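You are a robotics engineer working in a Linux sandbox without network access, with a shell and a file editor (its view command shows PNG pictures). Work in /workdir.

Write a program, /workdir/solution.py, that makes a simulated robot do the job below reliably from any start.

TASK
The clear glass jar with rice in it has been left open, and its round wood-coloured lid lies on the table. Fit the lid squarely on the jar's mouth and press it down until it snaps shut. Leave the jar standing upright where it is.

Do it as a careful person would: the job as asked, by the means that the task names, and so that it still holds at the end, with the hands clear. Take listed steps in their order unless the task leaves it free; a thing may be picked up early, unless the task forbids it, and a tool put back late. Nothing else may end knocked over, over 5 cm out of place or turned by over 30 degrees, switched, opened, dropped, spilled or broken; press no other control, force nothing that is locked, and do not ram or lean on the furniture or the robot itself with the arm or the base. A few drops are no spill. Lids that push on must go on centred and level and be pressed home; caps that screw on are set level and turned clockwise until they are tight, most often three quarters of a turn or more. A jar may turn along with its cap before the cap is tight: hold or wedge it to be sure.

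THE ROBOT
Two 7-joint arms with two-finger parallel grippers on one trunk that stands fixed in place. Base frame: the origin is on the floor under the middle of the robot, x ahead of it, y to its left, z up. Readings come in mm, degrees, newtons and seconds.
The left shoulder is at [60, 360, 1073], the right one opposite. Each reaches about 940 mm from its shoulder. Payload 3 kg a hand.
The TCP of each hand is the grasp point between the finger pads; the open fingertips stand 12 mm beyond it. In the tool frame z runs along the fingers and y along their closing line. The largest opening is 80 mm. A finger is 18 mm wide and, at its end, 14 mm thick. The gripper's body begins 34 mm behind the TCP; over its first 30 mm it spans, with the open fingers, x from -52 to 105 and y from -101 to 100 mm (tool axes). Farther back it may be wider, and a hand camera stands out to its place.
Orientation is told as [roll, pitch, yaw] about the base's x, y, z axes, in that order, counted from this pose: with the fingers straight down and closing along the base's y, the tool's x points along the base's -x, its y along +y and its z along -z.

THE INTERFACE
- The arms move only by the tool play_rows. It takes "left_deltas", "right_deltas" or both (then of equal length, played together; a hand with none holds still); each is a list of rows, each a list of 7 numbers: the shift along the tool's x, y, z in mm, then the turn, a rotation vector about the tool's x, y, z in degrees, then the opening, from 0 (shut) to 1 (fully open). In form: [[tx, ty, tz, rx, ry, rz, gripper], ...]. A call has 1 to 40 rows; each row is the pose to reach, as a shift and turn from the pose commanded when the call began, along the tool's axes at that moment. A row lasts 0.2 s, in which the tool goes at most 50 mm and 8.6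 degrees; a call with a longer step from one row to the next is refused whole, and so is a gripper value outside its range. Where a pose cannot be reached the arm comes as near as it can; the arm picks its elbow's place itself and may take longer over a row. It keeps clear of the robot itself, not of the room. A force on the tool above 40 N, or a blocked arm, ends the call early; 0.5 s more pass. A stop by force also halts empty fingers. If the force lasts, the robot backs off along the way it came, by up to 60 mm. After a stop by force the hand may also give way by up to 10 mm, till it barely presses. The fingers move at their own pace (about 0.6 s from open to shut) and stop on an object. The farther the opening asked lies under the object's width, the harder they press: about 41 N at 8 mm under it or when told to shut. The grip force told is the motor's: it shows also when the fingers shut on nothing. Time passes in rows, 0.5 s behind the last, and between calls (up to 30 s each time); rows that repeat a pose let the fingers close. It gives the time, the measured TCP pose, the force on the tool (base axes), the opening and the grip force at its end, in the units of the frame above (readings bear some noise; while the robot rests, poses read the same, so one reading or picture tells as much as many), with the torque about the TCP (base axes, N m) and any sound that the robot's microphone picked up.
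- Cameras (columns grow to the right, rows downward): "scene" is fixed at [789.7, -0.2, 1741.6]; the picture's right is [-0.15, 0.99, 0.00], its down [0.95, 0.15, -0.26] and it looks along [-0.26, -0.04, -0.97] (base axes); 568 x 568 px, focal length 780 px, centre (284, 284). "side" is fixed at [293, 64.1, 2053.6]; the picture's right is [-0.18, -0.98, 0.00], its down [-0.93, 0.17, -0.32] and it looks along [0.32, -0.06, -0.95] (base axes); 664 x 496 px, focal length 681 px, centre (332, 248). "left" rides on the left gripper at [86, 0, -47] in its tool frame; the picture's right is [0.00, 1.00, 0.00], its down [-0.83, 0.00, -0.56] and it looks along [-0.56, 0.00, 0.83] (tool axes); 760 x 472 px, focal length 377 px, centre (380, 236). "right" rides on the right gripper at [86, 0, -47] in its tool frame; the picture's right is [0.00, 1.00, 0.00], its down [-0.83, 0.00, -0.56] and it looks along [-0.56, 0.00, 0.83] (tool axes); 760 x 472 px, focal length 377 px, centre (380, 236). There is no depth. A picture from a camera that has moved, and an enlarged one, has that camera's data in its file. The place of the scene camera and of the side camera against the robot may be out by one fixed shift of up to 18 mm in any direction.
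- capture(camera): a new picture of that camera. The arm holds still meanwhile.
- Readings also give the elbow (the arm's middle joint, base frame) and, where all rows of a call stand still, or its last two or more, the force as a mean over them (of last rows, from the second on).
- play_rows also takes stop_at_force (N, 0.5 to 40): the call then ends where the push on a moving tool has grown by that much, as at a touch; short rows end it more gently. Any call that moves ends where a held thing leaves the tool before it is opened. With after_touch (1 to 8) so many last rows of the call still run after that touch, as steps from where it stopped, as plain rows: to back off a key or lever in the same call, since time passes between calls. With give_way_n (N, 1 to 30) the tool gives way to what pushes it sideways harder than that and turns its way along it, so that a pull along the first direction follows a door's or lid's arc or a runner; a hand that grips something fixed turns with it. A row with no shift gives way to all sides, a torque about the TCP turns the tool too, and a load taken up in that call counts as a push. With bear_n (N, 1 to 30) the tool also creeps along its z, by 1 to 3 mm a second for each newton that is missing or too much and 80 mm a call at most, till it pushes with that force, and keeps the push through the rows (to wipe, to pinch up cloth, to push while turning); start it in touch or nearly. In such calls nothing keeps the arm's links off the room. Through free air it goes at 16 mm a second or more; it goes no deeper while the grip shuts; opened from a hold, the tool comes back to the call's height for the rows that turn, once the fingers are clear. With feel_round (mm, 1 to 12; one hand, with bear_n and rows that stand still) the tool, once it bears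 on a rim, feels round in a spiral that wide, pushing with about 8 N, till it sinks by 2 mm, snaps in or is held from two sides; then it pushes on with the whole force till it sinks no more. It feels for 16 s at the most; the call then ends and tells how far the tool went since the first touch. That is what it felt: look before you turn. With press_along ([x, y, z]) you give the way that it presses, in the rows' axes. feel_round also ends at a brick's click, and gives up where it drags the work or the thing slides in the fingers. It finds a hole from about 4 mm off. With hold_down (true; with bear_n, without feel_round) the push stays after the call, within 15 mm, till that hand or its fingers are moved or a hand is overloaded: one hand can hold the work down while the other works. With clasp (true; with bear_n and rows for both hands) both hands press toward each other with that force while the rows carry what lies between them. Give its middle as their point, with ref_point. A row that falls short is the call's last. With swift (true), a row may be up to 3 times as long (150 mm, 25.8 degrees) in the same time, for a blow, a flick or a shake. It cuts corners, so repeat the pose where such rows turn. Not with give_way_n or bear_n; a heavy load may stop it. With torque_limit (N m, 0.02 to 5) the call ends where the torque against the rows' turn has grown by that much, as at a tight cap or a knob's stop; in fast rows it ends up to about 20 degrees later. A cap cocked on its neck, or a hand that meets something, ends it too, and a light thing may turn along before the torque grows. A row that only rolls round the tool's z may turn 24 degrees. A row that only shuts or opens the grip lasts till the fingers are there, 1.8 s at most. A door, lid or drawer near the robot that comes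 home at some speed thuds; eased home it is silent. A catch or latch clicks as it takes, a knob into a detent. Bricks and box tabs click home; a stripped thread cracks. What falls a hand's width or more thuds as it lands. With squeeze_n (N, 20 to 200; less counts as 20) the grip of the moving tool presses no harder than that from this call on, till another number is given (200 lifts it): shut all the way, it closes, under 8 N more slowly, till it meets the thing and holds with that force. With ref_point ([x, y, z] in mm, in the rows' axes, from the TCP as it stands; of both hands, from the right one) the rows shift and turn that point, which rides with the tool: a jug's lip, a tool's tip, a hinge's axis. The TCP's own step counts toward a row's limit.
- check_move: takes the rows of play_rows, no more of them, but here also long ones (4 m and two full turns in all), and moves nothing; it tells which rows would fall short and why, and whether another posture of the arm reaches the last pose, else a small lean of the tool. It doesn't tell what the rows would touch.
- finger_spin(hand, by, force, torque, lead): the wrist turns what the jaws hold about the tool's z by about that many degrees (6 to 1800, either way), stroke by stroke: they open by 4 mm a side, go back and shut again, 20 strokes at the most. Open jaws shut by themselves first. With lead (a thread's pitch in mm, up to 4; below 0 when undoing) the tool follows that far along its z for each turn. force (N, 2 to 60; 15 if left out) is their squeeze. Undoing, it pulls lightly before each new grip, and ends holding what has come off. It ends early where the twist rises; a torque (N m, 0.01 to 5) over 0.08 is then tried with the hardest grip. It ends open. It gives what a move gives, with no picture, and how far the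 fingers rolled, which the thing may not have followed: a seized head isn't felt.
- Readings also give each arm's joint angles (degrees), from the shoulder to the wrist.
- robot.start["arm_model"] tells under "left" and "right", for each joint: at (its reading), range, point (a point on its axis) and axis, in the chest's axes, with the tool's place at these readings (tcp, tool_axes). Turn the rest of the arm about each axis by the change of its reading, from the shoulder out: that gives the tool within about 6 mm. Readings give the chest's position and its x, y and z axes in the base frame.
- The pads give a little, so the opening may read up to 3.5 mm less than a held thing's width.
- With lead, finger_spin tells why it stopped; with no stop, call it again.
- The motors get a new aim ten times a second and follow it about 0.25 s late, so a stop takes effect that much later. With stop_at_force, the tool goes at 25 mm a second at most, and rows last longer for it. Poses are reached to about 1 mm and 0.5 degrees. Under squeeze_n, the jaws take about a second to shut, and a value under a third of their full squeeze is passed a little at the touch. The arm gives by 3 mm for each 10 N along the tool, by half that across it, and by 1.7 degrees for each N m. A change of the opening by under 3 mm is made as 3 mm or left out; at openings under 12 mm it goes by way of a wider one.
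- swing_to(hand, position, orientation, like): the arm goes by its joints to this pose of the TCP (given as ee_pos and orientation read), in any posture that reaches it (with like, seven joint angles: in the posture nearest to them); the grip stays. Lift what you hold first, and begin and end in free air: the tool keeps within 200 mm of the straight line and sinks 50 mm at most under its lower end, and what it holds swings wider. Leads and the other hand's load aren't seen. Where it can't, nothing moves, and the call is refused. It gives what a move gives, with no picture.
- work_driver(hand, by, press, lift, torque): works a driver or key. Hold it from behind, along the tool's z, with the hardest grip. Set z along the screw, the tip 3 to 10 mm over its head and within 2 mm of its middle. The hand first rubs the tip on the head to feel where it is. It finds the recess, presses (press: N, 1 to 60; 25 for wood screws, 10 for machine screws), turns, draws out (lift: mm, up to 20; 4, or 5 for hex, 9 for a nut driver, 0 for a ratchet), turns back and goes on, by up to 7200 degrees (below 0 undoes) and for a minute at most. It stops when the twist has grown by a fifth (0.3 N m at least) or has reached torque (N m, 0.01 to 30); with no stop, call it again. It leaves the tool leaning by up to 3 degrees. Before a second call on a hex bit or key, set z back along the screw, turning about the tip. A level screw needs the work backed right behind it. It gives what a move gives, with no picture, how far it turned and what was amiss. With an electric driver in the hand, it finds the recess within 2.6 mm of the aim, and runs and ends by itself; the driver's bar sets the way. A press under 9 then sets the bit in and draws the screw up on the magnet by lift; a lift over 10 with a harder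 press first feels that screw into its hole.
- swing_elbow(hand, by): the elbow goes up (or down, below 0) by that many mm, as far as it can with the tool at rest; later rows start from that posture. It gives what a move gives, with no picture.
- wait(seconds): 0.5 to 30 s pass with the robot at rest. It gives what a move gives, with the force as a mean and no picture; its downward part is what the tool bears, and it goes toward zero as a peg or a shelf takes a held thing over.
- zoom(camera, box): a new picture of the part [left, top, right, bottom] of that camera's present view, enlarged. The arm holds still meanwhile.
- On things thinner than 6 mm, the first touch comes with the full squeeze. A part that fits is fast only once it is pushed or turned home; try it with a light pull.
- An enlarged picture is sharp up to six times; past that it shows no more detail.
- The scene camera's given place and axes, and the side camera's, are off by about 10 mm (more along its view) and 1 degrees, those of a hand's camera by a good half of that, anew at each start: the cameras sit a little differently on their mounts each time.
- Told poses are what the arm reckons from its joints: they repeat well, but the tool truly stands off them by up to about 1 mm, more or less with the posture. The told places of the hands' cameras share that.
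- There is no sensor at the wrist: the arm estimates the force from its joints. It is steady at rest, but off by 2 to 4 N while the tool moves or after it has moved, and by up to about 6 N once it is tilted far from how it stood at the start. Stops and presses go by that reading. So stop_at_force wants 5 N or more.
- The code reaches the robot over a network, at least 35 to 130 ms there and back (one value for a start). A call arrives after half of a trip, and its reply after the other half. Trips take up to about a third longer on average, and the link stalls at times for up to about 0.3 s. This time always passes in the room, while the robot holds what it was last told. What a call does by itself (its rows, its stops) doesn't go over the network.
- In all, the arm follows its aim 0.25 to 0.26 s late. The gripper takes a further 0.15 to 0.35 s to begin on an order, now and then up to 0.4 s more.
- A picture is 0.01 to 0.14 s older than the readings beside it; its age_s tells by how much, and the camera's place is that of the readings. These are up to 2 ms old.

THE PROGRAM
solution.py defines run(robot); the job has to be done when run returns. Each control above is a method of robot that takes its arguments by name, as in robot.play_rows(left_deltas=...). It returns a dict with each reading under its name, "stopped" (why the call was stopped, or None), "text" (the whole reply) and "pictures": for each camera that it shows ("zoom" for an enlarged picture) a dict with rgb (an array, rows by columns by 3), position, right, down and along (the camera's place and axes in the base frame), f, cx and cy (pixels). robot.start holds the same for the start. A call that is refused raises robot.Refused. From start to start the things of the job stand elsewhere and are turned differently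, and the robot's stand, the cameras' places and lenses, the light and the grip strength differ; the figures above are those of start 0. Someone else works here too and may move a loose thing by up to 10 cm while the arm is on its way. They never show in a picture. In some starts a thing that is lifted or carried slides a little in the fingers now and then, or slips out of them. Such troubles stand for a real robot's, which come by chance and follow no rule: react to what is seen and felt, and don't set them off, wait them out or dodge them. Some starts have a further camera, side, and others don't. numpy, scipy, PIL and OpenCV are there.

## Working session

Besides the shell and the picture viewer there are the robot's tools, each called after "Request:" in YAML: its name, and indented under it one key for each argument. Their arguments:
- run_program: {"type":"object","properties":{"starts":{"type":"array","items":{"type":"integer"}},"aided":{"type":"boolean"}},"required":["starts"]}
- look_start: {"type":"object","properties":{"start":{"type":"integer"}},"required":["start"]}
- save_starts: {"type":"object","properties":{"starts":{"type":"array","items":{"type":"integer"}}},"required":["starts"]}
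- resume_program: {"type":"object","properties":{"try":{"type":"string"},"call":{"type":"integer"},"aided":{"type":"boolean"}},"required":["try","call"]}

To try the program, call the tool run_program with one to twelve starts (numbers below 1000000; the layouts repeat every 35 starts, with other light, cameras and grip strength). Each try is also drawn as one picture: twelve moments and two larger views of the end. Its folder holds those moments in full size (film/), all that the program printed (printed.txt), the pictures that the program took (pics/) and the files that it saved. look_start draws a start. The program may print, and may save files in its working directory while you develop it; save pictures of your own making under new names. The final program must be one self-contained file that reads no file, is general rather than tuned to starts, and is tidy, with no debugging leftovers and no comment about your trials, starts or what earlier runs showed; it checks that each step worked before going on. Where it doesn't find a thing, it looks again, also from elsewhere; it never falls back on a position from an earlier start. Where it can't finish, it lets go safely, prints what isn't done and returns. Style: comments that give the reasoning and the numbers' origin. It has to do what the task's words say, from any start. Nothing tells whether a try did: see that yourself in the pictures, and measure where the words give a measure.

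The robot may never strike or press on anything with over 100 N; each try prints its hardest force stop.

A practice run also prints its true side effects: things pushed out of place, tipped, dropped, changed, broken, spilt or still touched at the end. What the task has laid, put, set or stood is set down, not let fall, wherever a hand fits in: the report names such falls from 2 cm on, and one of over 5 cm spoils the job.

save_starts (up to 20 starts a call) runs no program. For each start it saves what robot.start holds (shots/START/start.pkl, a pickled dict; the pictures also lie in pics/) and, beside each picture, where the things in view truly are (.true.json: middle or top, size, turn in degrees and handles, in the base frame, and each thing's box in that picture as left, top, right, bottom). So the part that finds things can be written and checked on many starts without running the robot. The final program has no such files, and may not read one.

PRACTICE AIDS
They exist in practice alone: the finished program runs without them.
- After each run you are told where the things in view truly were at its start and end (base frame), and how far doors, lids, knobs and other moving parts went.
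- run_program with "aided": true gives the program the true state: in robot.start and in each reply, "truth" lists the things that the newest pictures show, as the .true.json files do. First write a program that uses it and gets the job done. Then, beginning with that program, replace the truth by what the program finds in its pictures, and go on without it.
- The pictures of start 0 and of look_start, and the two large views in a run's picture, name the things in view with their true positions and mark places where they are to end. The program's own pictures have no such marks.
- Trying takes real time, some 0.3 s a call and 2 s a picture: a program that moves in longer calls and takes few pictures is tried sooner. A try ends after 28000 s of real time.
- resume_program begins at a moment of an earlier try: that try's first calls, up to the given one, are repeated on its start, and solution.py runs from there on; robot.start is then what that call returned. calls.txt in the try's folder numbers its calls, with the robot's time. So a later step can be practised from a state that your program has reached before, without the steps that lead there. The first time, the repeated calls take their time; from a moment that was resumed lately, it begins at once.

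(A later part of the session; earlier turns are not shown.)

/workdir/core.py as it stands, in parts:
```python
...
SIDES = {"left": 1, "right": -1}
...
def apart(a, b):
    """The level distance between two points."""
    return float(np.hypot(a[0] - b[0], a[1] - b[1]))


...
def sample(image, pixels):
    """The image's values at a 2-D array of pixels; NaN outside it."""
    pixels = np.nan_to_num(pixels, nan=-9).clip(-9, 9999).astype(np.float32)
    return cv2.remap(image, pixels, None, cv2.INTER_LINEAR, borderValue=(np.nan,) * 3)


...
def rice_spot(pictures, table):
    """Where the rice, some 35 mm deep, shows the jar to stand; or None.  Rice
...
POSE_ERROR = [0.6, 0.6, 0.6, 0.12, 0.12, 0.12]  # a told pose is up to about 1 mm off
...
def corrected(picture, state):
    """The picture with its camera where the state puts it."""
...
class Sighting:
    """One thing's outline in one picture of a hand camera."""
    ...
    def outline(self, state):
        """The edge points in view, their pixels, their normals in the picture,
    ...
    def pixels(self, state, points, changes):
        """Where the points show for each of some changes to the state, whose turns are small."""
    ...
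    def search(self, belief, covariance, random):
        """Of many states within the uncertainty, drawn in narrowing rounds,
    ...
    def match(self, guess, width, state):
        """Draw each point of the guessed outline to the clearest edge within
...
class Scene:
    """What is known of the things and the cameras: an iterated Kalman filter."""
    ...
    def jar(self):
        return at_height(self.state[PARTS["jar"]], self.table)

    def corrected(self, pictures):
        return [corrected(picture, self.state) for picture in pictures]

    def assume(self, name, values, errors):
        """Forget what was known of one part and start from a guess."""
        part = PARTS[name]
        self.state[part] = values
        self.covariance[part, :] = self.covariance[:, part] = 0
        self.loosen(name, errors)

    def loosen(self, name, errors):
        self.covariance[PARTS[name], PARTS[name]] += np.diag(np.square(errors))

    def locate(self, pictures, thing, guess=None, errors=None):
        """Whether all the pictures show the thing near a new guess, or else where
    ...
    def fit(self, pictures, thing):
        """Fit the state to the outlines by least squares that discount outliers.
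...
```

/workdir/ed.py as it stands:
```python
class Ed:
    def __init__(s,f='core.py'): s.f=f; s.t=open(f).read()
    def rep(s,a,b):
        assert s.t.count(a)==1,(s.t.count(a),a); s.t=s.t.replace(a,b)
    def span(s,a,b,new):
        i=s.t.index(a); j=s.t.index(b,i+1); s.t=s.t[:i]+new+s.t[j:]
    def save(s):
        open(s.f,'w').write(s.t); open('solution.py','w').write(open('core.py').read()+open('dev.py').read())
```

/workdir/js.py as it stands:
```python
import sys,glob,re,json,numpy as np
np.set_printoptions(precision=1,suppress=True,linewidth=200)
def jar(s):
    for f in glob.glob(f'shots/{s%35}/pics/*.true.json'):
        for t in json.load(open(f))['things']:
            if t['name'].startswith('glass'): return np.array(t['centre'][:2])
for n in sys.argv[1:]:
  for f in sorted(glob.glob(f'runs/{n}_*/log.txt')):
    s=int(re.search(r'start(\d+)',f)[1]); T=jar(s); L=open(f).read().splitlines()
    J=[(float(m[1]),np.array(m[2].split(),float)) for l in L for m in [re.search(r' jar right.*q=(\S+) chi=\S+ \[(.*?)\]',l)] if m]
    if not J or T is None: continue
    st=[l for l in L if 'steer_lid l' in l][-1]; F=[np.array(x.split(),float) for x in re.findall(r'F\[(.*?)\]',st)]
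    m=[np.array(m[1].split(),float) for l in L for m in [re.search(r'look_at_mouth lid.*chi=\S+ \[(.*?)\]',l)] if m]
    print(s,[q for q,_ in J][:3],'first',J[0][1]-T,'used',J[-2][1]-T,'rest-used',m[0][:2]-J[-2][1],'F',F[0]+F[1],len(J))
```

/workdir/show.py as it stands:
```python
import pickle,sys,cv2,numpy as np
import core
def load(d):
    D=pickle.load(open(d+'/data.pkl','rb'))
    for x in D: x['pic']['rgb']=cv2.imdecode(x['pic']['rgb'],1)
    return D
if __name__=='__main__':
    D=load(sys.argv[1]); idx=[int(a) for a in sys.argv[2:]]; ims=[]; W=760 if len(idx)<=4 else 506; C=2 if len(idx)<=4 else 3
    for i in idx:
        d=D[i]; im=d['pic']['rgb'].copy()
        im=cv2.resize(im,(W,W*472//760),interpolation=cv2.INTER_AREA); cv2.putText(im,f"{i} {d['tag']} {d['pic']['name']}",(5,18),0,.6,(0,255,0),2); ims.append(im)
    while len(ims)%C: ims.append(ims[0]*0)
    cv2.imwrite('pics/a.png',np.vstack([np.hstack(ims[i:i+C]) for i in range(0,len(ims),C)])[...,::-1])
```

```bash
cd /workdir && echo 139; grep -B7 -A3 -m1 "pick_up/grip" runs/024_start139/log.txt | cut -c1-175; echo 141; grep " jar \|RICE" runs/024_start141/log.txt | cut -c1-130; echo 143; grep "slide_if_needed [lr]" runs/024_start143/log.txt | cut -c1-130; echo 136; grep "FIT survey\|RICE survey" runs/023_start136/log.txt | cut -c1-130; echo 137; grep -B1 -A4 -m1 "left the tool" runs/023_start137/log.txt | cut -c1-200; python js.py 023 024 | cut -c1-100
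```

```text
139
 42.9 pick_up r [ 697.4 -186.3  840.3] e[0. 0. 0.] F[1.8 1.5 0.8] g76.0 {'stopped in row 9 (right hand)': 'the force on the tool changed by as much as was asked; the commanded
 43.9 pick_up r [ 697.4 -186.3  840.2] e[0.  0.  2.9] F[-0.6  1.   6.6] g76.0 
 44.8 pick_up r [ 697.2 -186.7  847.2] e[-0.2 -0.4 -0.1] F[ 0.5  0.3 -1. ] g76.0 
 46.0 pick_up l [ 641.3 -143.5  848.5] e[-0.5 -1.2  0.8] F[-0.6  1.6  0.4] g76.0 r [ 722.7 -223.3  847.5] e[ 0.4 -0.5 -0.2] F[0.7 1.6 0. ] g76.0 
 47.5 pick_up l [ 641.3 -143.8  824.4] e[-0.5 -1.5  1.7] F[-1.6  1.7  1.2] g76.0 r [ 722.1 -223.4  822.7] e[-0.2 -0.6  0. ] F[0.4 2.  0.9] g76.0 
      LOOK pick_up  felt None table 800.3
      FIT pick_up/check_lid lid right #11 ok n=2 q=0.93 chi=0.9 [ 688.9 -175.6  800.3    0.     0. ] err 
 50.5 pick_up/grip l [ 654.6 -152.2  823.2] e[-3.3  1.8  0.5] F[-13.3  10.    3.7] g77.0 r [ 715.3 -213.5  823.9] e[ 4.7 -6.9  1.2] F[11.3 -8.2 -1. ] g76.8 
 51.2 pick_up/grip l [ 654.6 -152.1  823.2] e[-3.3  1.9  0.2] F[-13.2  10.3   2. ] g77.0 r [ 715.3 -213.4  824. ] e[ 4.7 -6.8  1.7] F[11.3 -8.2 -1. ] g76.8 
      LOOK pick_up  felt [ 690.9 -177.1  801.1   -0.4   -0.7] table 800.3
      FIT pick_up/see_held_lid lid right #13 ok n=2 q=0.91 chi=1.3 [ 690.9 -176.9  800.8   -0.5   -0.7] err 
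141
      RICE survey/find_jar [617.2 150.5   0. ] err 
      RICE pick_up [615. 153.   0.] err 
      FIT put_on_jar/bring_to_jar jar right #12 NO n=2 q=0.47 chi=6.6 [617.7 158.7] err 
      RICE put_on_jar/seek_jar/find_jar [621. 147.   0.] err 
      FIT put_on_jar/bring_to_jar jar right #16 NO n=2 q=0.43 chi=5.7 [617.7 157.9] err 
      RICE put_on_jar/seek_jar/find_jar [621. 147.   0.] err 
      FIT put_on_jar/bring_to_jar jar right #20 ok n=2 q=0.90 chi=1.3 [617.  154.9] err 
      FIT put_on_jar/set_in jar right #22 ok n=2 q=0.84 chi=0.6 [617.  155.1] err 
      FIT put_on_jar/set_in jar right #24 ok n=2 q=0.84 chi=0.7 [616.9 155.2] err 
      FIT put_on_jar/set_in jar right #26 ok n=2 q=0.81 chi=0.4 [616.8 155.4] err 
143
  5.5 slide_if_needed r [ 753.9 -117.1 1029.7] e[-0.7  0.4  1. ] F[-1.1 -0.3 -2. ] g76.0 
  7.2 slide_if_needed r [ 758.5 -117.9 1025.6] e[-0.5  0.   0.1] F[-0.9  0.6 -1.8] g40.0 
 14.7 slide_if_needed r [ 758.9 -117.7  851. ] e[-0.1  0.2  0.5] F[-2.5  1.3 -1.3] g40.0 
 17.4 slide_if_needed r [ 758.7 -117.1  837.6] e[0. 0. 0.] F[-0.7  1.   0.2] g40.0 {'stopped in row 11 (right hand)': 'the force o
 18.4 slide_if_needed r [ 758.7 -117.4  837.6] e[ 0.  -0.3  3. ] F[-2.7  0.7  5. ] g40.0 
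 21.7 slide_if_needed r [ 731.5 -166.8  837.5] e[0. 0. 0.] F[-2.6 -0.5 -1.6] g40.0 {'stopped in row 14 (right hand)': 'the force o
 29.7 slide_if_needed r [ 730.6 -160.9 1030. ] e[-0.5 -0.1  0.9] F[-2.4 -0.8 -1. ] g76.0 
 31.1 slide_if_needed r [ 734.8 -161.1 1026.5] e[-0.2 -0.2  0.1] F[-2.2  1.4 -1.2] g40.0 
 38.6 slide_if_needed r [ 735.1 -161.   851.6] e[ 0.1 -0.1  0.2] F[-0.8  2.6  0.4] g40.0 
 41.7 slide_if_needed r [ 735.4 -161.1  837.5] e[0. 0. 0.] F[-1.8  1.3 -2. ] g40.0 {'stopped in row 12 (right hand)': 'the force o
 42.6 slide_if_needed r [ 735.5 -160.9  837.5] e[0.1 0.2 3. ] F[-4.7  1.3  3.5] g40.0 
 45.0 slide_if_needed r [ 722.8 -197.9  837.5] e[1.1 0.8 4. ] F[-2.   2.2  8.6] g39.7 
136
      RICE survey/find_jar [717.8 215.    0. ] err 
      FIT survey/find_lid lid right #0 ok n=2 q=0.88 chi=1.5 [801.4 -71.5 799.3  -0.1   0.2] err 
      RICE survey/find_jar [717.  212.4   0. ] err 
      FIT survey/find_lid lid right #3 ok n=2 q=0.83 chi=1.2 [796.7 -80.2 797.1  -0.    0.1] err 
      RICE survey/find_jar [718.3 212.1   0. ] err 
      FIT survey/find_lid lid right #6 ok n=2 q=0.86 chi=1.4 [787.  -97.4 798.7  -0.    0.2] err 
137
      FIT put_on_jar/set_in jar right #17 ok n=2 q=0.96 chi=1.9 [806.5  28. ] err 
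 72.9 put_on_jar/set_in/steer_lid l [800.4  74.3 989.3] e[0. 0. 0.] F[0.  2.1 0.2] g76.5 r [796.4 -15.2 992.5] e[0. 0. 0.] F[-0.2 -1.7  1.4] g76.6 {'stopped in row 5 (left hand)': 'the held thing left
 73.7 put_on_jar/set_in/steer_lid/catch/grip l [803.3  73.9 991.5] e[2.6 6.6 0.6] F[-0.5 13.9  0.5] g76.8 r [799.2 -14.2 992.3] e[ 2.4 -5.6  1.4] F[ -0.9 -13.7   0.5] g77.1 
 74.5 put_on_jar/set_in/steer_lid/catch/grip l [802.8  73.2 992. ] e[2.1 5.9 0.7] F[-1.5 12.6 -0.4] g77.0 r [799.3 -14.8 991.8] e[ 2.5 -6.2  1.3] F[ -1.3 -12.1   0. ] g77.1 
      LOOK put_on_jar/set_in/steer_lid/catch  felt [809.4  28.8 971.9   0.2  -0.1] table 801.3
      FIT put_on_jar/set_in/steer_lid/catch/see_held_lid lid right #19 ok n=2 q=0.91 chi=1.2 [809.3  28.4 970.3  -0.5  -0. ] err 
127 [0.97, 0.75, 0.74] first [0.1 0.2] used [0.2 0.4] rest-used [0.6 0.7] F [ 0.1 -0.3  2.3] 4
128 [0.93, 0.99, 0.95] first [ 0.  -0.8] used [ 0.1 -0.2] rest-used [0.2 0.7] F [ 0.7 -0.8  5.1] 4
129 [0.97, 0.98, 0.97] first [-0.5 -0.2] used [-0.2  0. ] rest-used [0.3 0.4] F [ 2.8  0.5 -0.9] 4
130 [0.86, 0.93, 0.93] first [0.2 0.9] used [0.5 0.9] rest-used [-0.1 -0.4] F [1.5 0.4 3.3] 4
131 [0.95, 0.95, 0.96] first [-0.2  0.6] used [-0.2  0.5] rest-used [-0.1 -0.2] F [-1.   1.  -0.8] 4
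132 [0.94, 0.99, 0.99] first [-0.1 -0.1] used [-0.1  0.1] rest-used [ 0.5 -0.3] F [0.6 0.5 2.9] 4
133 [0.94, 0.97, 0.97] first [ 0.6 -0.2] used [ 0.8 -0.2] rest-used [ 0.  -0.3] F [ 3.2 -0.3  2.9] 4
134 [0.96, 0.98, 0.99] first [0.3 0.4] used [0.3 0.6] rest-used [0.1 0.2] F [-1.   1.1  4.2] 4
135 [0.82, 0.81, 0.81] first [0.5 1.8] used [0.4 0.8] rest-used [0.6 0.1] F [ 2.5 -2.   3.9] 4
136 [0.8, 0.9, 0.89] first [-0.4  0.3] used [-0.3  0. ] rest-used [-0.5 -0.1] F [-1.2 -1.5  1.6] 4
137 [0.75, 0.96, 0.96] first [ 0.8 -3.3] used [ 0.5 -1.1] rest-used [-0.5  0.7] F [-1.2  2.4  5.1] 5
138 [0.97, 0.92, 0.89] first [-0.3 -0.2] used [-0.5 -0.6] rest-used [0.3 0.5] F [-1.4 -0.1  1.5] 4
139 [0.94, 0.98, 0.99] first [0.1 0.7] used [0.1 0.2] rest-used [ 0.3 -0.4] F [0.3 6.2 0. ] 4
140 [0.94, 0.97, 0.96] first [0.1 0. ] used [ 0.1 -0.2] rest-used [0.  0.1] F [ 1.1 -0.6 -0.4] 4
141 [0.47, 0.43, 0.9] first [0.7 2.7] used [-0.1 -0.8] rest-used [-0.2 -0.5] F [-2.  -1.3  2.2] 6
142 [0.9, 0.94, 0.97] first [0.4 0.3] used [0.1 0.3] rest-used [0.3 0.9] F [ 1.1 -1.2  6.3] 4
143 [0.94, 0.75, 0.75] first [-0.3  0.5] used [-0.3  0.7] rest-used [ 0.3 -1.1] F [-0.9 -0.3  0.6] 4
144 [0.9, 0.9, 0.9] first [0.1 0.2] used [0.  0.4] rest-used [-0.3  0.2] F [2.2 1.6 5.6] 4
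145 [0.96, 0.74, 0.78] first [0.1 0.2] used [-0.2 -0.3] rest-used [ 0.  -0.7] F [ 2.2  0.4 -0.5] 4
146 [0.95, 0.96, 0.97] first [0.  0.2] used [0.  0.1] rest-used [ 0.7 -1.2] F [-0.2  0.  -0.2] 4
147 [0.98, 0.99, 0.99] first [0.1 0.5] used [0.1 0.3] rest-used [-0.2 -0.8] F [-1.6 -3.6  1.1] 4
148 [0.9, 0.74, 0.73] first [ 0.2 -0.9] used [ 0.3 -0.6] rest-used [-0.2 -0.1] F [-2.1 -2.8  3.8] 4
149 [0.77, 0.93, 0.92] first [ 0.  -2.3] used [ 0.3 -0.9] rest-used [0.7 1. ] F [-0.6  0.6  4.8] 4
150 [0.95, 0.99, 0.99] first [0.2 1.2] used [0.4 0.5] rest-used [ 0.  -0.7] F [ 1.3  1.6 -0.2] 4
```

```bash
cd /workdir && grep -A16 -m1 "pick_up/see_held" runs/024_start139/log.txt | cut -c1-250
```

```text
      FIT pick_up/see_held_lid lid right #13 ok n=2 q=0.91 chi=1.3 [ 690.9 -176.9  800.8   -0.5   -0.7] err 
 55.6 put_on_jar/bring_to_jar/lift_to/carry l [ 653.5 -150.3  913.7] e[0. 0. 0.] F[-5.9  5.7 -1. ] g76.3 r [ 716.9 -216.1  917.7] e[0. 0. 0.] F[ 6.4 -1.8  0.2] g67.3 {'stopped in row 12 (left hand)': 'the held thing left the tool; the commanded pose 
 56.5 put_on_jar/bring_to_jar/lift_to/carry/catch/grip l [ 654.9 -152.6  913. ] e[0. 0. 0.] F[-0.6  3.1 -0.5] g76.3 r [ 716.4 -215.7  917.9] e[0. 0. 0.] F[ 1.7 -0.4  1.5] g66.1 {'stopped in row 1 (left hand)': 'the held thing left the tool; the comma
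 57.7 put_on_jar/bring_to_jar/lift_to/carry/catch/grip l [ 659.3 -156.4  916.1] e[-0.3 -0.   0.4] F[-2.6  2.9 -0.7] g76.3 r [ 711.5 -209.8  916.1] e[-0.2 -0.5  0.4] F[ 1.2  0.1 -0.7] g76.0 
 58.5 put_on_jar/bring_to_jar/lift_to/carry/catch/grip l [ 659.3 -156.3  915.9] e[-0.3  0.1  0.2] F[-2.6  3.  -0.8] g76.3 r [ 711.5 -209.8  916.2] e[-0.2 -0.5  0.5] F[ 1.   0.2 -0.7] g76.0 
 59.2 withdraw/let_go l [ 659.3 -156.3  916. ] e[0.  0.  0.1] F[-2.7  3.  -0.7] g76.3 r [ 711.5 -209.8  916.2] e[0. 0. 0.] F[ 1.1  0.2 -0.7] g76.0 
 60.5 withdraw/let_go l [ 647.2 -148.2  916.4] e[-0.7 -0.   0.5] F[-1.8  1.4 -1.1] g76.3 r [ 719.4 -221.7  916.4] e[-0.  -0.4  0.2] F[ 2.   0.8 -2.6] g76.0 
 62.5 withdraw l [ 647.  -147.9 1080.5] e[-0.9  0.3  0.2] F[-1.3  1.7 -0.7] g76.3 r [ 719.8 -222.9 1080.6] e[ 0.4 -1.6  0.3] F[ 2.   0.4 -0.4] g76.0 
 66.6 survey/go_to_lookout l [ 519.7  170.8 1130.3] e[-0.3  0.8  0.3] F[-0.8  1.5  0.6] g76.3 r [ 520.5 -171.6 1130.9] e[ 0.5 -1.6  0.9] F[ 0.5 -0.7 -0.5] g76.0 
      LOOK survey  felt None table 800.3
      RICE survey/find_jar [723.  40.   0.] err 
      FIT survey/find_lid lid right #15 ok n=2 q=0.89 chi=1.2 [ 693.4 -177.1  797.    -0.1    0. ] err 
 71.3 pick_up l [ 603.3 -106.8 1009.6] e[-0.5  0.2  0.2] F[ 0.2  2.7 -0.8] g76.3 r [ 754.2 -274.2 1009.2] e[ 0.5 -0.6 -0.2] F[ 2.6  2.  -1.1] g76.0 
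      LOOK pick_up  felt None table 800.3
      FIT pick_up/check_lid lid right #17 ok n=2 q=0.84 chi=1.8 [ 696.6 -173.2  798.7   -0.1    0. ] err 
      RICE pick_up [744.  30.   0.] err 
 72.9 pick_up l [ 650.1 -137.3 1011.1] e[-0.9  0.3  0. ] F[-1.8  3.1 -1.2] g76.3 r [ 727.6 -223.2 1011.4] e[ 0.4 -1.   0.3] F[ 2.9  0.8 -1.4] g76.0 
```

```bash
cd /workdir && grep -n "heard" runs/024_start139/log.txt | sed 's/ l \[.*{/ {/' | cut -c1-200; cat > e1.py <<'E'
from ed import Ed
e = Ed()
e.span('''        try:
            share, surprise = self.fit(pictures, thing)''', '''        # A true match has most''', '''        # The search is random and may take one face of the glass for the other, which
        # costs a quarter of the outline; then it is repeated and the best fit is kept.
        belief, fits = (self.state, self.covariance), []
        try:
            while len(fits) < 5 and all(fit[0] < 0.85 for fit in fits):
                self.state, self.covariance = belief
                fits.append((*self.fit(pictures, thing), self.state, self.covariance))
        except OutOfSight:
            fits.append((0, 0, *before))
        share, surprise, self.state, self.covariance = max(fits, key=lambda fit: fit[0])
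''', )
e.save()
E
python e1.py; cat > t13.py <<'E'
import glob,sys,re,time
from core import *
from show import load
from js import jar as truejar
np.set_printoptions(precision=2,suppress=True,linewidth=200)
for d in ['024_start141','023_start137','024_start149','023_start135','023_start136','019_start123','020_start110','020_start116','018_start123','018_start116']:
    D=load('runs/'+d); i=[k for k,x in enumerate(D) if x['tag'].endswith('bring_to_jar')][0]; T=truejar(int(d.split('start')[1]))
    m=re.search(r'LOOK \S*bring_to_jar .*felt \[(.*?)\]',open(f'runs/{d}/log.txt').read()); felt=np.array(m[1].split(),float)
    s=Scene(); s.state,s.covariance,s.table=D[i]['state'].copy(),D[i]['cov'].copy(),D[i]['table']; P=[D[i]['pic'],D[i+1]['pic']]
    s.locate(P,'lid',felt,[.6,.6,3,4,4]); s.assume('jar',s.jar[:2],[12,12])
    for hand in SIDES: s.assume(hand+' pose',0,POSE_ERROR); s.assume(hand+' swell',0,[.2])
    b=s.state,s.covariance; out=[]; t=time.process_time()
    for k in range(8):
        s.state,s.covariance=b; q,chi=s.fit(P,'jar'); out.append(f'{q:.2f}/{chi:.0f}/{apart(s.jar,T):.1f}')
    print(d,*sorted(out)[::-1],round((time.process_time()-t)/8,2))
E
python t13.py
```

```text
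107:131.2 press {'heard': 'snap'}
024_start141 0.89/1/1.3 0.89/1/1.3 0.89/1/1.3 0.88/1/1.3 0.88/1/1.3 0.88/1/1.3 0.49/6/2.5 0.47/7/2.8 0.44
023_start137 0.76/2/3.3 0.75/2/3.4 0.75/2/3.3 0.75/2/3.3 0.74/2/3.4 0.74/2/3.4 0.74/2/3.4 0.74/2/3.3 0.44
024_start149 0.86/1/0.6 0.85/1/0.6 0.85/1/0.6 0.85/1/0.6 0.77/3/2.3 0.77/3/2.3 0.77/3/2.3 0.77/3/2.3 0.43
023_start135 0.99/0/0.2 0.99/0/0.2 0.99/0/0.2 0.99/0/0.2 0.99/0/0.2 0.83/3/1.8 0.82/3/1.8 0.82/3/1.8 0.41
023_start136 0.80/1/0.6 0.75/1/4.6 0.73/4/2.4 0.73/4/2.3 0.72/4/2.4 0.72/4/2.4 0.72/4/2.4 0.72/4/2.3 0.34
019_start123 0.85/1/0.5 0.85/1/0.5 0.85/1/0.5 0.85/1/0.5 0.85/1/0.5 0.85/1/0.5 0.85/1/0.5 0.85/1/0.5 0.41
020_start110 0.96/1/0.6 0.96/1/0.6 0.96/1/0.6 0.95/1/0.6 0.95/1/0.6 0.95/1/0.6 0.95/1/0.6 0.93/3/1.9 0.43
020_start116 0.81/1/1.0 0.81/1/1.0 0.81/1/1.0 0.74/3/3.1 0.74/3/3.1 0.74/3/3.1 0.74/3/3.1 0.74/3/3.1 0.43
018_start123 0.86/1/0.7 0.86/1/0.7 0.86/1/0.7 0.86/1/0.7 0.86/1/0.7 0.86/1/0.7 0.86/1/0.7 0.75/3/2.5 0.41
018_start116 0.74/3/3.3 0.74/3/3.3 0.74/3/3.3 0.74/3/3.2 0.73/3/3.3 0.73/3/3.3 0.73/3/3.3 0.73/3/3.2 0.4
```

```bash
cd /workdir && cat > t14.py <<'E'
import glob,sys,re,time
from core import *
from show import load
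from js import jar as truejar
ims=[]
for d in ['023_start137','018_start116','023_start136']:
    D=load('runs/'+d); i=[k for k,x in enumerate(D) if x['tag'].endswith('bring_to_jar')][0]; T=truejar(int(d.split('start')[1]))
    m=re.search(r'LOOK \S*bring_to_jar .*felt \[(.*?)\]',open(f'runs/{d}/log.txt').read()); felt=np.array(m[1].split(),float)
    s=Scene(); s.state,s.covariance,s.table=D[i]['state'].copy(),D[i]['cov'].copy(),D[i]['table']; P=[D[i]['pic'],D[i+1]['pic']]
    s.locate(P,'lid',felt,[.6,.6,3,4,4]); s.locate(P,'jar',s.jar[:2],[12,12]); print(d,s.jar[:2]-T)
    for p in P:
        si=Sighting(p,'jar',s.state,s.table); pts,px,n,sc=si.outline(s.state); f,off,_,_=si.match(s.state,.7,s.state)
        c=np.clip(np.rint((px.min(0)+px.max(0))/2).astype(int),[190,80],[570,392]); o=c-[190,80]
        im=cv2.resize(p['rgb'][o[1]:o[1]+160,o[0]:o[0]+380],None,fx=2,fy=2,interpolation=cv2.INTER_CUBIC); im=(255*(im/255)**.7).astype(np.uint8)
        for u,ok in list(zip(px,f&(abs(off)<.7)))[::2]: cv2.circle(im,tuple(np.rint((u-o)*2+.5).astype(int).tolist()),1,(0,255,0) if ok else (255,0,0),-1)
        ims.append(im)
cv2.imwrite('pics/a.png',np.vstack([np.hstack(ims[i:i+2]) for i in range(0,len(ims),2)])[...,::-1])
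E
python t14.py
```

```text
023_start137 [ 0.8 -3.2]
018_start116 [-1.1 -3.1]
023_start136 [-2.  -4.1]
```

View /workdir/pics/a.png

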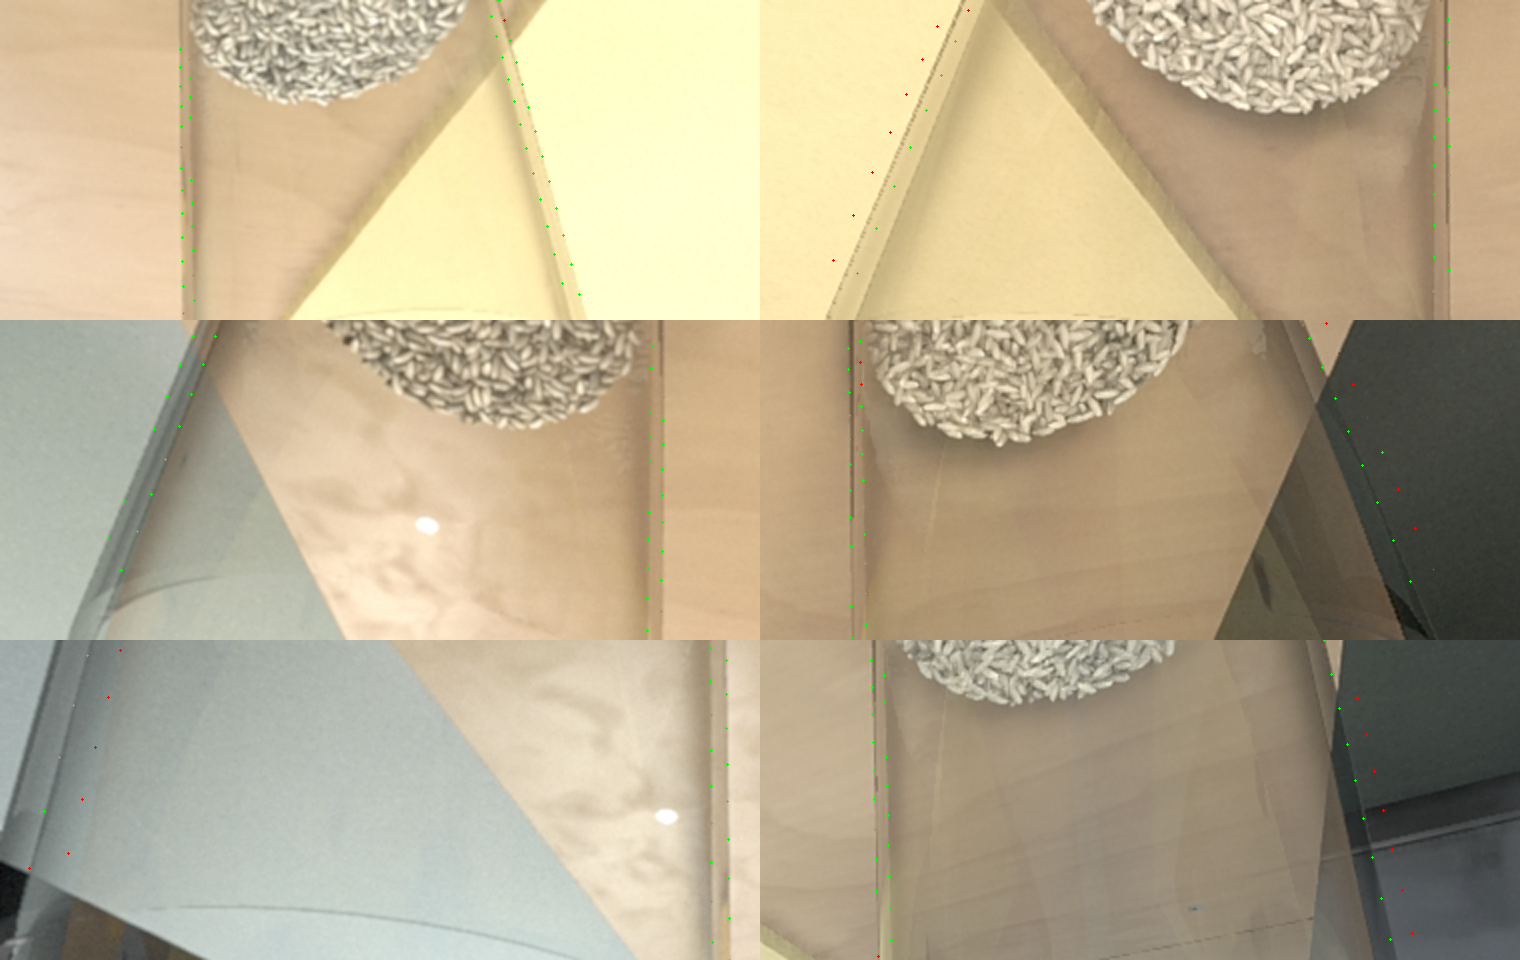

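```bash
cd /workdir && cat > e1.py <<'E'
from ed import Ed
e = Ed()
e.rep('''        the one whose outline lies on the most edges."""''', '''        the one whose outline lies on the most edges, give or take half a mm."""''')
e.rep('''            points, _, normals, _ = self.outline(state)
''', '''            points, _, normals, scale = self.outline(state)
''')
e.rep('''            slopes = sample(self.slopes, self.pixels(state, points, draws))
            falls = np.einsum("dpk,pk->dp", slopes, normals)
''', '''            pixels, across = self.pixels(state, points, draws), scale[:, None] * normals
            falls = np.max([np.sum(sample(self.slopes, pixels + mm * across) * normals, -1)
                            for mm in (-0.5, 0, 0.5)], 0)
''')
e.save()
E
python e1.py; python t13.py
```

```text
024_start141 0.90/1/1.3 0.90/1/1.3 0.89/1/1.3 0.89/1/1.3 0.89/1/1.3 0.89/1/1.3 0.88/1/1.3 0.47/7/2.8 0.65
023_start137 0.75/2/3.4 0.75/2/3.4 0.75/2/3.4 0.75/2/3.4 0.74/2/3.4 0.74/2/3.4 0.74/2/3.4 0.74/2/3.3 0.71
024_start149 0.86/1/0.6 0.86/1/0.6 0.86/1/0.6 0.85/1/0.6 0.85/1/0.6 0.85/1/0.6 0.85/1/0.6 0.85/1/0.6 0.65
023_start135 0.99/0/0.3 0.99/0/0.2 0.83/3/1.8 0.82/3/1.8 0.82/3/1.8 0.81/3/1.8 0.81/3/1.8 0.81/3/1.8 0.66
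023_start136 0.80/1/0.6 0.80/1/0.6 0.80/1/0.6 0.75/1/4.6 0.73/4/2.3 0.73/4/2.3 0.73/4/2.3 0.73/4/2.3 0.57
019_start123 0.85/1/0.5 0.85/1/0.5 0.85/1/0.5 0.85/1/0.5 0.85/1/0.5 0.85/1/0.5 0.85/1/0.5 0.85/1/0.5 0.69
020_start110 0.96/1/0.6 0.96/1/0.6 0.96/1/0.6 0.95/1/0.6 0.95/1/0.6 0.95/1/0.6 0.95/1/0.6 0.93/3/1.9 0.66
020_start116 0.82/1/1.0 0.81/1/1.0 0.81/1/1.0 0.81/1/1.0 0.81/1/1.0 0.81/1/1.0 0.81/1/1.0 0.73/3/3.1 0.63
018_start123 0.86/1/0.7 0.86/1/0.7 0.86/1/0.7 0.86/1/0.7 0.86/1/0.7 0.86/1/0.7 0.86/1/0.7 0.86/1/0.7 0.64
018_start116 0.82/1/1.0 0.82/1/1.0 0.82/1/1.0 0.82/1/1.0 0.82/1/1.0 0.82/1/1.0 0.82/1/1.0 0.82/1/1.0 0.63
```

```bash
cd /workdir && cat > e1.py <<'E'
from ed import Ed
e = Ed()
e.rep('''        for width in (3, 1.5, 1, noise) if thing == "lid" else (noise, noise):
''', '''        for stage, width in enumerate((3, 3, 1.5, 1, noise) if thing == "lid" else [noise] * 3):
            if stage >= 2:      # perspective being steep, it takes two steps to reach the guesses
                guesses = [self.state] * len(sightings)
''')
e.rep('''            self.state = self.state + step
            guesses = [self.state] * len(sightings)
''', '''            self.state = self.state + step
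''')
e.save()
E
python e1.py; python t13.py; cp core.py /tmp/core_tol.py; sed -i 's/for mm in (-0.5, 0, 0.5)\]/for mm in (0,)]/' core.py; python t13.py; cp /tmp/core_tol.py core.py
```

```text
024_start141 0.89/1/1.3 0.89/1/1.3 0.89/1/1.3 0.89/1/1.3 0.88/1/1.3 0.88/1/1.3 0.88/1/1.3 0.88/1/1.3 0.65
023_start137 0.97/2/2.2 0.96/2/2.2 0.96/2/2.2 0.96/2/2.2 0.96/2/2.2 0.96/2/2.2 0.96/2/2.2 0.95/2/2.2 0.69
024_start149 0.86/1/0.6 0.85/1/0.6 0.85/1/0.6 0.85/1/0.6 0.85/1/0.6 0.80/2/1.0 0.80/2/1.0 0.77/3/2.3 0.65
023_start135 0.98/0/0.2 0.82/3/1.8 0.82/3/1.8 0.81/3/1.8 0.81/3/1.8 0.81/3/1.8 0.81/3/1.8 0.81/3/1.8 0.66
023_start136 0.81/1/0.6 0.81/1/0.6 0.81/1/0.6 0.72/4/2.4 0.72/4/2.3 0.72/4/2.3 0.72/4/2.3 0.72/4/2.3 0.55
019_start123 0.84/1/0.5 0.84/1/0.5 0.84/1/0.5 0.84/1/0.5 0.84/1/0.5 0.83/1/0.5 0.83/1/0.5 0.83/1/0.5 0.65
020_start110 0.96/1/0.6 0.95/1/0.6 0.95/1/0.6 0.95/1/0.6 0.95/1/0.6 0.93/3/1.9 0.92/3/1.9 0.92/3/1.9 0.66
020_start116 0.81/1/1.0 0.81/1/1.0 0.81/1/1.0 0.81/1/1.0 0.81/1/1.0 0.81/1/1.0 0.81/1/1.0 0.73/3/3.1 0.65
018_start123 0.85/1/0.7 0.84/1/0.7 0.84/1/0.7 0.84/1/0.7 0.84/1/0.7 0.84/1/0.7 0.84/1/0.7 0.84/1/0.7 0.64
018_start116 0.82/1/1.0 0.82/1/1.0 0.82/1/1.0 0.82/1/1.0 0.82/1/1.0 0.82/1/1.0 0.82/1/1.0 0.82/1/1.0 0.62
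024_start141 0.89/1/1.3 0.89/1/1.3 0.88/1/1.3 0.88/1/1.3 0.88/1/1.3 0.88/1/1.3 0.50/8/3.6 0.50/8/3.5 0.46
023_start137 0.96/2/2.2 0.96/2/2.2 0.96/2/2.2 0.96/2/2.2 0.96/2/2.2 0.96/2/2.2 0.96/2/2.2 0.95/2/2.2 0.48
024_start149 0.85/1/0.6 0.85/1/0.6 0.85/1/0.6 0.85/1/0.6 0.85/1/0.5 0.77/3/2.3 0.77/3/2.3 0.76/3/2.3 0.44
023_start135 0.99/0/0.3 0.98/0/0.3 0.98/0/0.3 0.98/0/0.3 0.98/0/0.3 0.81/3/1.8 0.81/3/1.8 0.81/3/1.8 0.45
023_start136 0.81/1/0.6 0.81/1/0.6 0.81/1/0.6 0.80/1/0.6 0.72/4/2.3 0.72/4/2.3 0.72/4/2.3 0.72/4/2.3 0.4
019_start123 0.84/1/0.5 0.83/1/0.5 0.83/1/0.5 0.83/1/0.5 0.83/1/0.5 0.83/1/0.5 0.72/3/2.2 0.72/3/2.2 0.46
020_start110 0.95/1/0.6 0.95/1/0.6 0.95/1/0.6 0.95/1/0.6 0.95/1/0.6 0.95/1/0.6 0.95/1/0.6 0.95/1/0.6 0.49
020_start116 0.73/3/3.1 0.73/3/3.1 0.73/3/3.1 0.73/3/3.1 0.73/3/3.1 0.73/3/3.1 0.73/3/3.1 0.73/3/3.1 0.45
018_start123 0.84/1/0.7 0.84/1/0.7 0.84/1/0.7 0.84/1/0.7 0.84/1/0.7 0.84/1/0.7 0.75/3/2.5 0.75/3/2.5 0.46
018_start116 0.74/3/3.3 0.74/3/3.3 0.74/3/3.3 0.74/3/3.3 0.74/3/3.3 0.73/3/3.3 0.73/3/3.3 0.73/3/3.3 0.44
```

```bash
cd /workdir && cat > t15.py <<'E'
import glob,sys,re,time,copy
from core import *
from show import load
from js import jar as truejar
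np.set_printoptions(precision=2,suppress=True,linewidth=200)
R={}
for d in sorted(glob.glob('runs/02[34]_*')+glob.glob('runs/018_*')):
    D=load(d); T=truejar(int(d.split('start')[1]))
    I=[k for k,x in enumerate(D) if x['tag'].endswith(('bring_to_jar','set_in'))][::2]
    F=[np.array(m.split(),float) for m in re.findall(r'LOOK \S*(?:bring_to_jar|set_in) .*felt \[(.*?)\]',open(f'{d}/log.txt').read())]
    if not I: continue
    k=[n for n,i in enumerate(I) if D[i]['tag'].endswith('set_in')][0]-1; I,F=I[k:k+3],F[k:k+3]; i=I[0]
    s0=Scene(); s0.state,s0.covariance,s0.table=D[i]['state'].copy(),D[i]['cov'].copy(),D[i]['table']; P=[D[i]['pic'],D[i+1]['pic']]
    assert s0.locate(P,'lid',F[0],[.6,.6,3,4,4]) and s0.locate(P,'jar',s0.jar[:2],[12,12])
    R.setdefault('first',[]).append(s0.jar[:2]-T)
    for lo in (0,1):
        s=copy.deepcopy(s0); s.loosen('jar',[lo,lo])
        for i,f in zip(I[1:],F[1:]):
            P=[D[i]['pic'],D[i+1]['pic']]; assert s.locate(P,'lid',f,[.6,.6,3,4,4]) and s.locate(P,'jar')
        R.setdefault(lo,[]).append(s.jar[:2]-T)
for k,v in R.items(): v=np.array(v); print(k,v.mean(0),v.std(0),np.sort(np.linalg.norm(v,axis=1))[-5:])
E
time python t15.py
```

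```text
first [ 0.08 -0.11] [0.35 0.75] [1.15 1.18 1.29 1.81 2.22]
0 [ 0.06 -0.14] [0.38 0.54] [1.03 1.03 1.09 1.09 1.26]
1 [ 0.04 -0.22] [0.43 0.56] [1.01 1.23 1.45 1.56 1.58]
real	3m35.611s
user	6m18.813s
sys	0m9.659s
```

```bash
cd /workdir && cat > e1.py <<'E'
from ed import Ed
e = Ed()
e.rep('''        belief, fits = (self.state, self.covariance), []
        try:
            while len(fits) < 5 and all(fit[0] < 0.85 for fit in fits):
''', '''        belief, fits = (self.state, self.covariance), []
        enough = 0.85 if thing == "jar" else self.least_share
        try:
            while len(fits) < 5 and all(fit[0] <= enough for fit in fits):
''')
e.save()
E
python e1.py; cat > t16.py <<'E'
import glob,sys,re,time,copy
from core import *
from show import load
from js import jar as truejar
np.set_printoptions(precision=2,suppress=True,linewidth=200)
R=[]; rng=np.random.default_rng(1)
for d in sorted(glob.glob('runs/02[34]_*')+glob.glob('runs/018_*')):
    D=load(d); T=truejar(int(d.split('start')[1]))
    I=[k for k,x in enumerate(D) if x['tag'].endswith(('bring_to_jar','set_in'))][::2]
    F=[np.array(m.split(),float) for m in re.findall(r'LOOK \S*(?:bring_to_jar|set_in) .*felt \[(.*?)\]',open(f'{d}/log.txt').read())]
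    if not I: continue
    k=[n for n,i in enumerate(I) if D[i]['tag'].endswith('set_in')][0]-1; I,F=I[k:k+3],F[k:k+3]; i=I[0]
    s=Scene(); s.state,s.covariance,s.table=D[i]['state'].copy(),D[i]['cov'].copy(),D[i]['table']
    s.assume('jar',s.jar[:2],[12,12]); ok=True
    for i,f in zip(I[1:],F[1:]):
        P=[D[i]['pic'],D[i+1]['pic']]; ok&=s.locate(P,'lid',f,[.6,.6,3,4,4]) and s.locate(P,'jar')
    R.append(s.jar[:2]-T)
    if not ok or np.linalg.norm(R[-1])>1.3: print(d,ok,R[-1])
v=np.array(R); print(v.mean(0),v.std(0),np.sort(np.linalg.norm(v,axis=1))[-5:])
E
time python t16.py
```

```text
runs/023_start127 True [-0.82 -1.45]
runs/023_start135 True [-0.74 -1.48]
runs/024_start141 True [-1.13 -2.71]
runs/024_start143 True [-1.38 -1.24]
runs/024_start145 True [-0.99 -1.59]
[-0.05 -0.39] [0.53 0.73] [1.66 1.66 1.86 1.87 2.93]
real	1m28.406s
user	2m33.287s
sys	0m4.107s
```

```bash
cd /workdir && cat > t17.py <<'E'
import glob,sys,re,time,copy
from core import *
from show import load
R={}
for d in sorted(glob.glob('runs/02[34]_*')):
    D=load(d); seen=set()
    for i,x in enumerate(D):
        if x['tag'] in ('slide_if_needed','pick_up') and x['tag'] not in seen:
            seen.add(x['tag']); P=[corrected(y['pic'],x['state']) for y in D[i:i+(2 if x['tag']=='pick_up' else 1)]]
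            s=rice_spot(P,x['table']); R.setdefault(x['tag'],[]).append(None if s is None else round(apart(s,x['state'][5:7])))
print(R)
E
python t17.py
```

```text
{'slide_if_needed': [None, 12, 16, 11, None, None, 12, 16, None, None, None, None, None, 12, 13], 'pick_up': [4, 14, 16, 7, 20, 11, 9, 9, 13, 9, 14, 30, 23, 18, 4, 15, 14, 13, 18, 18, 14, 13, 19, 23]}
```

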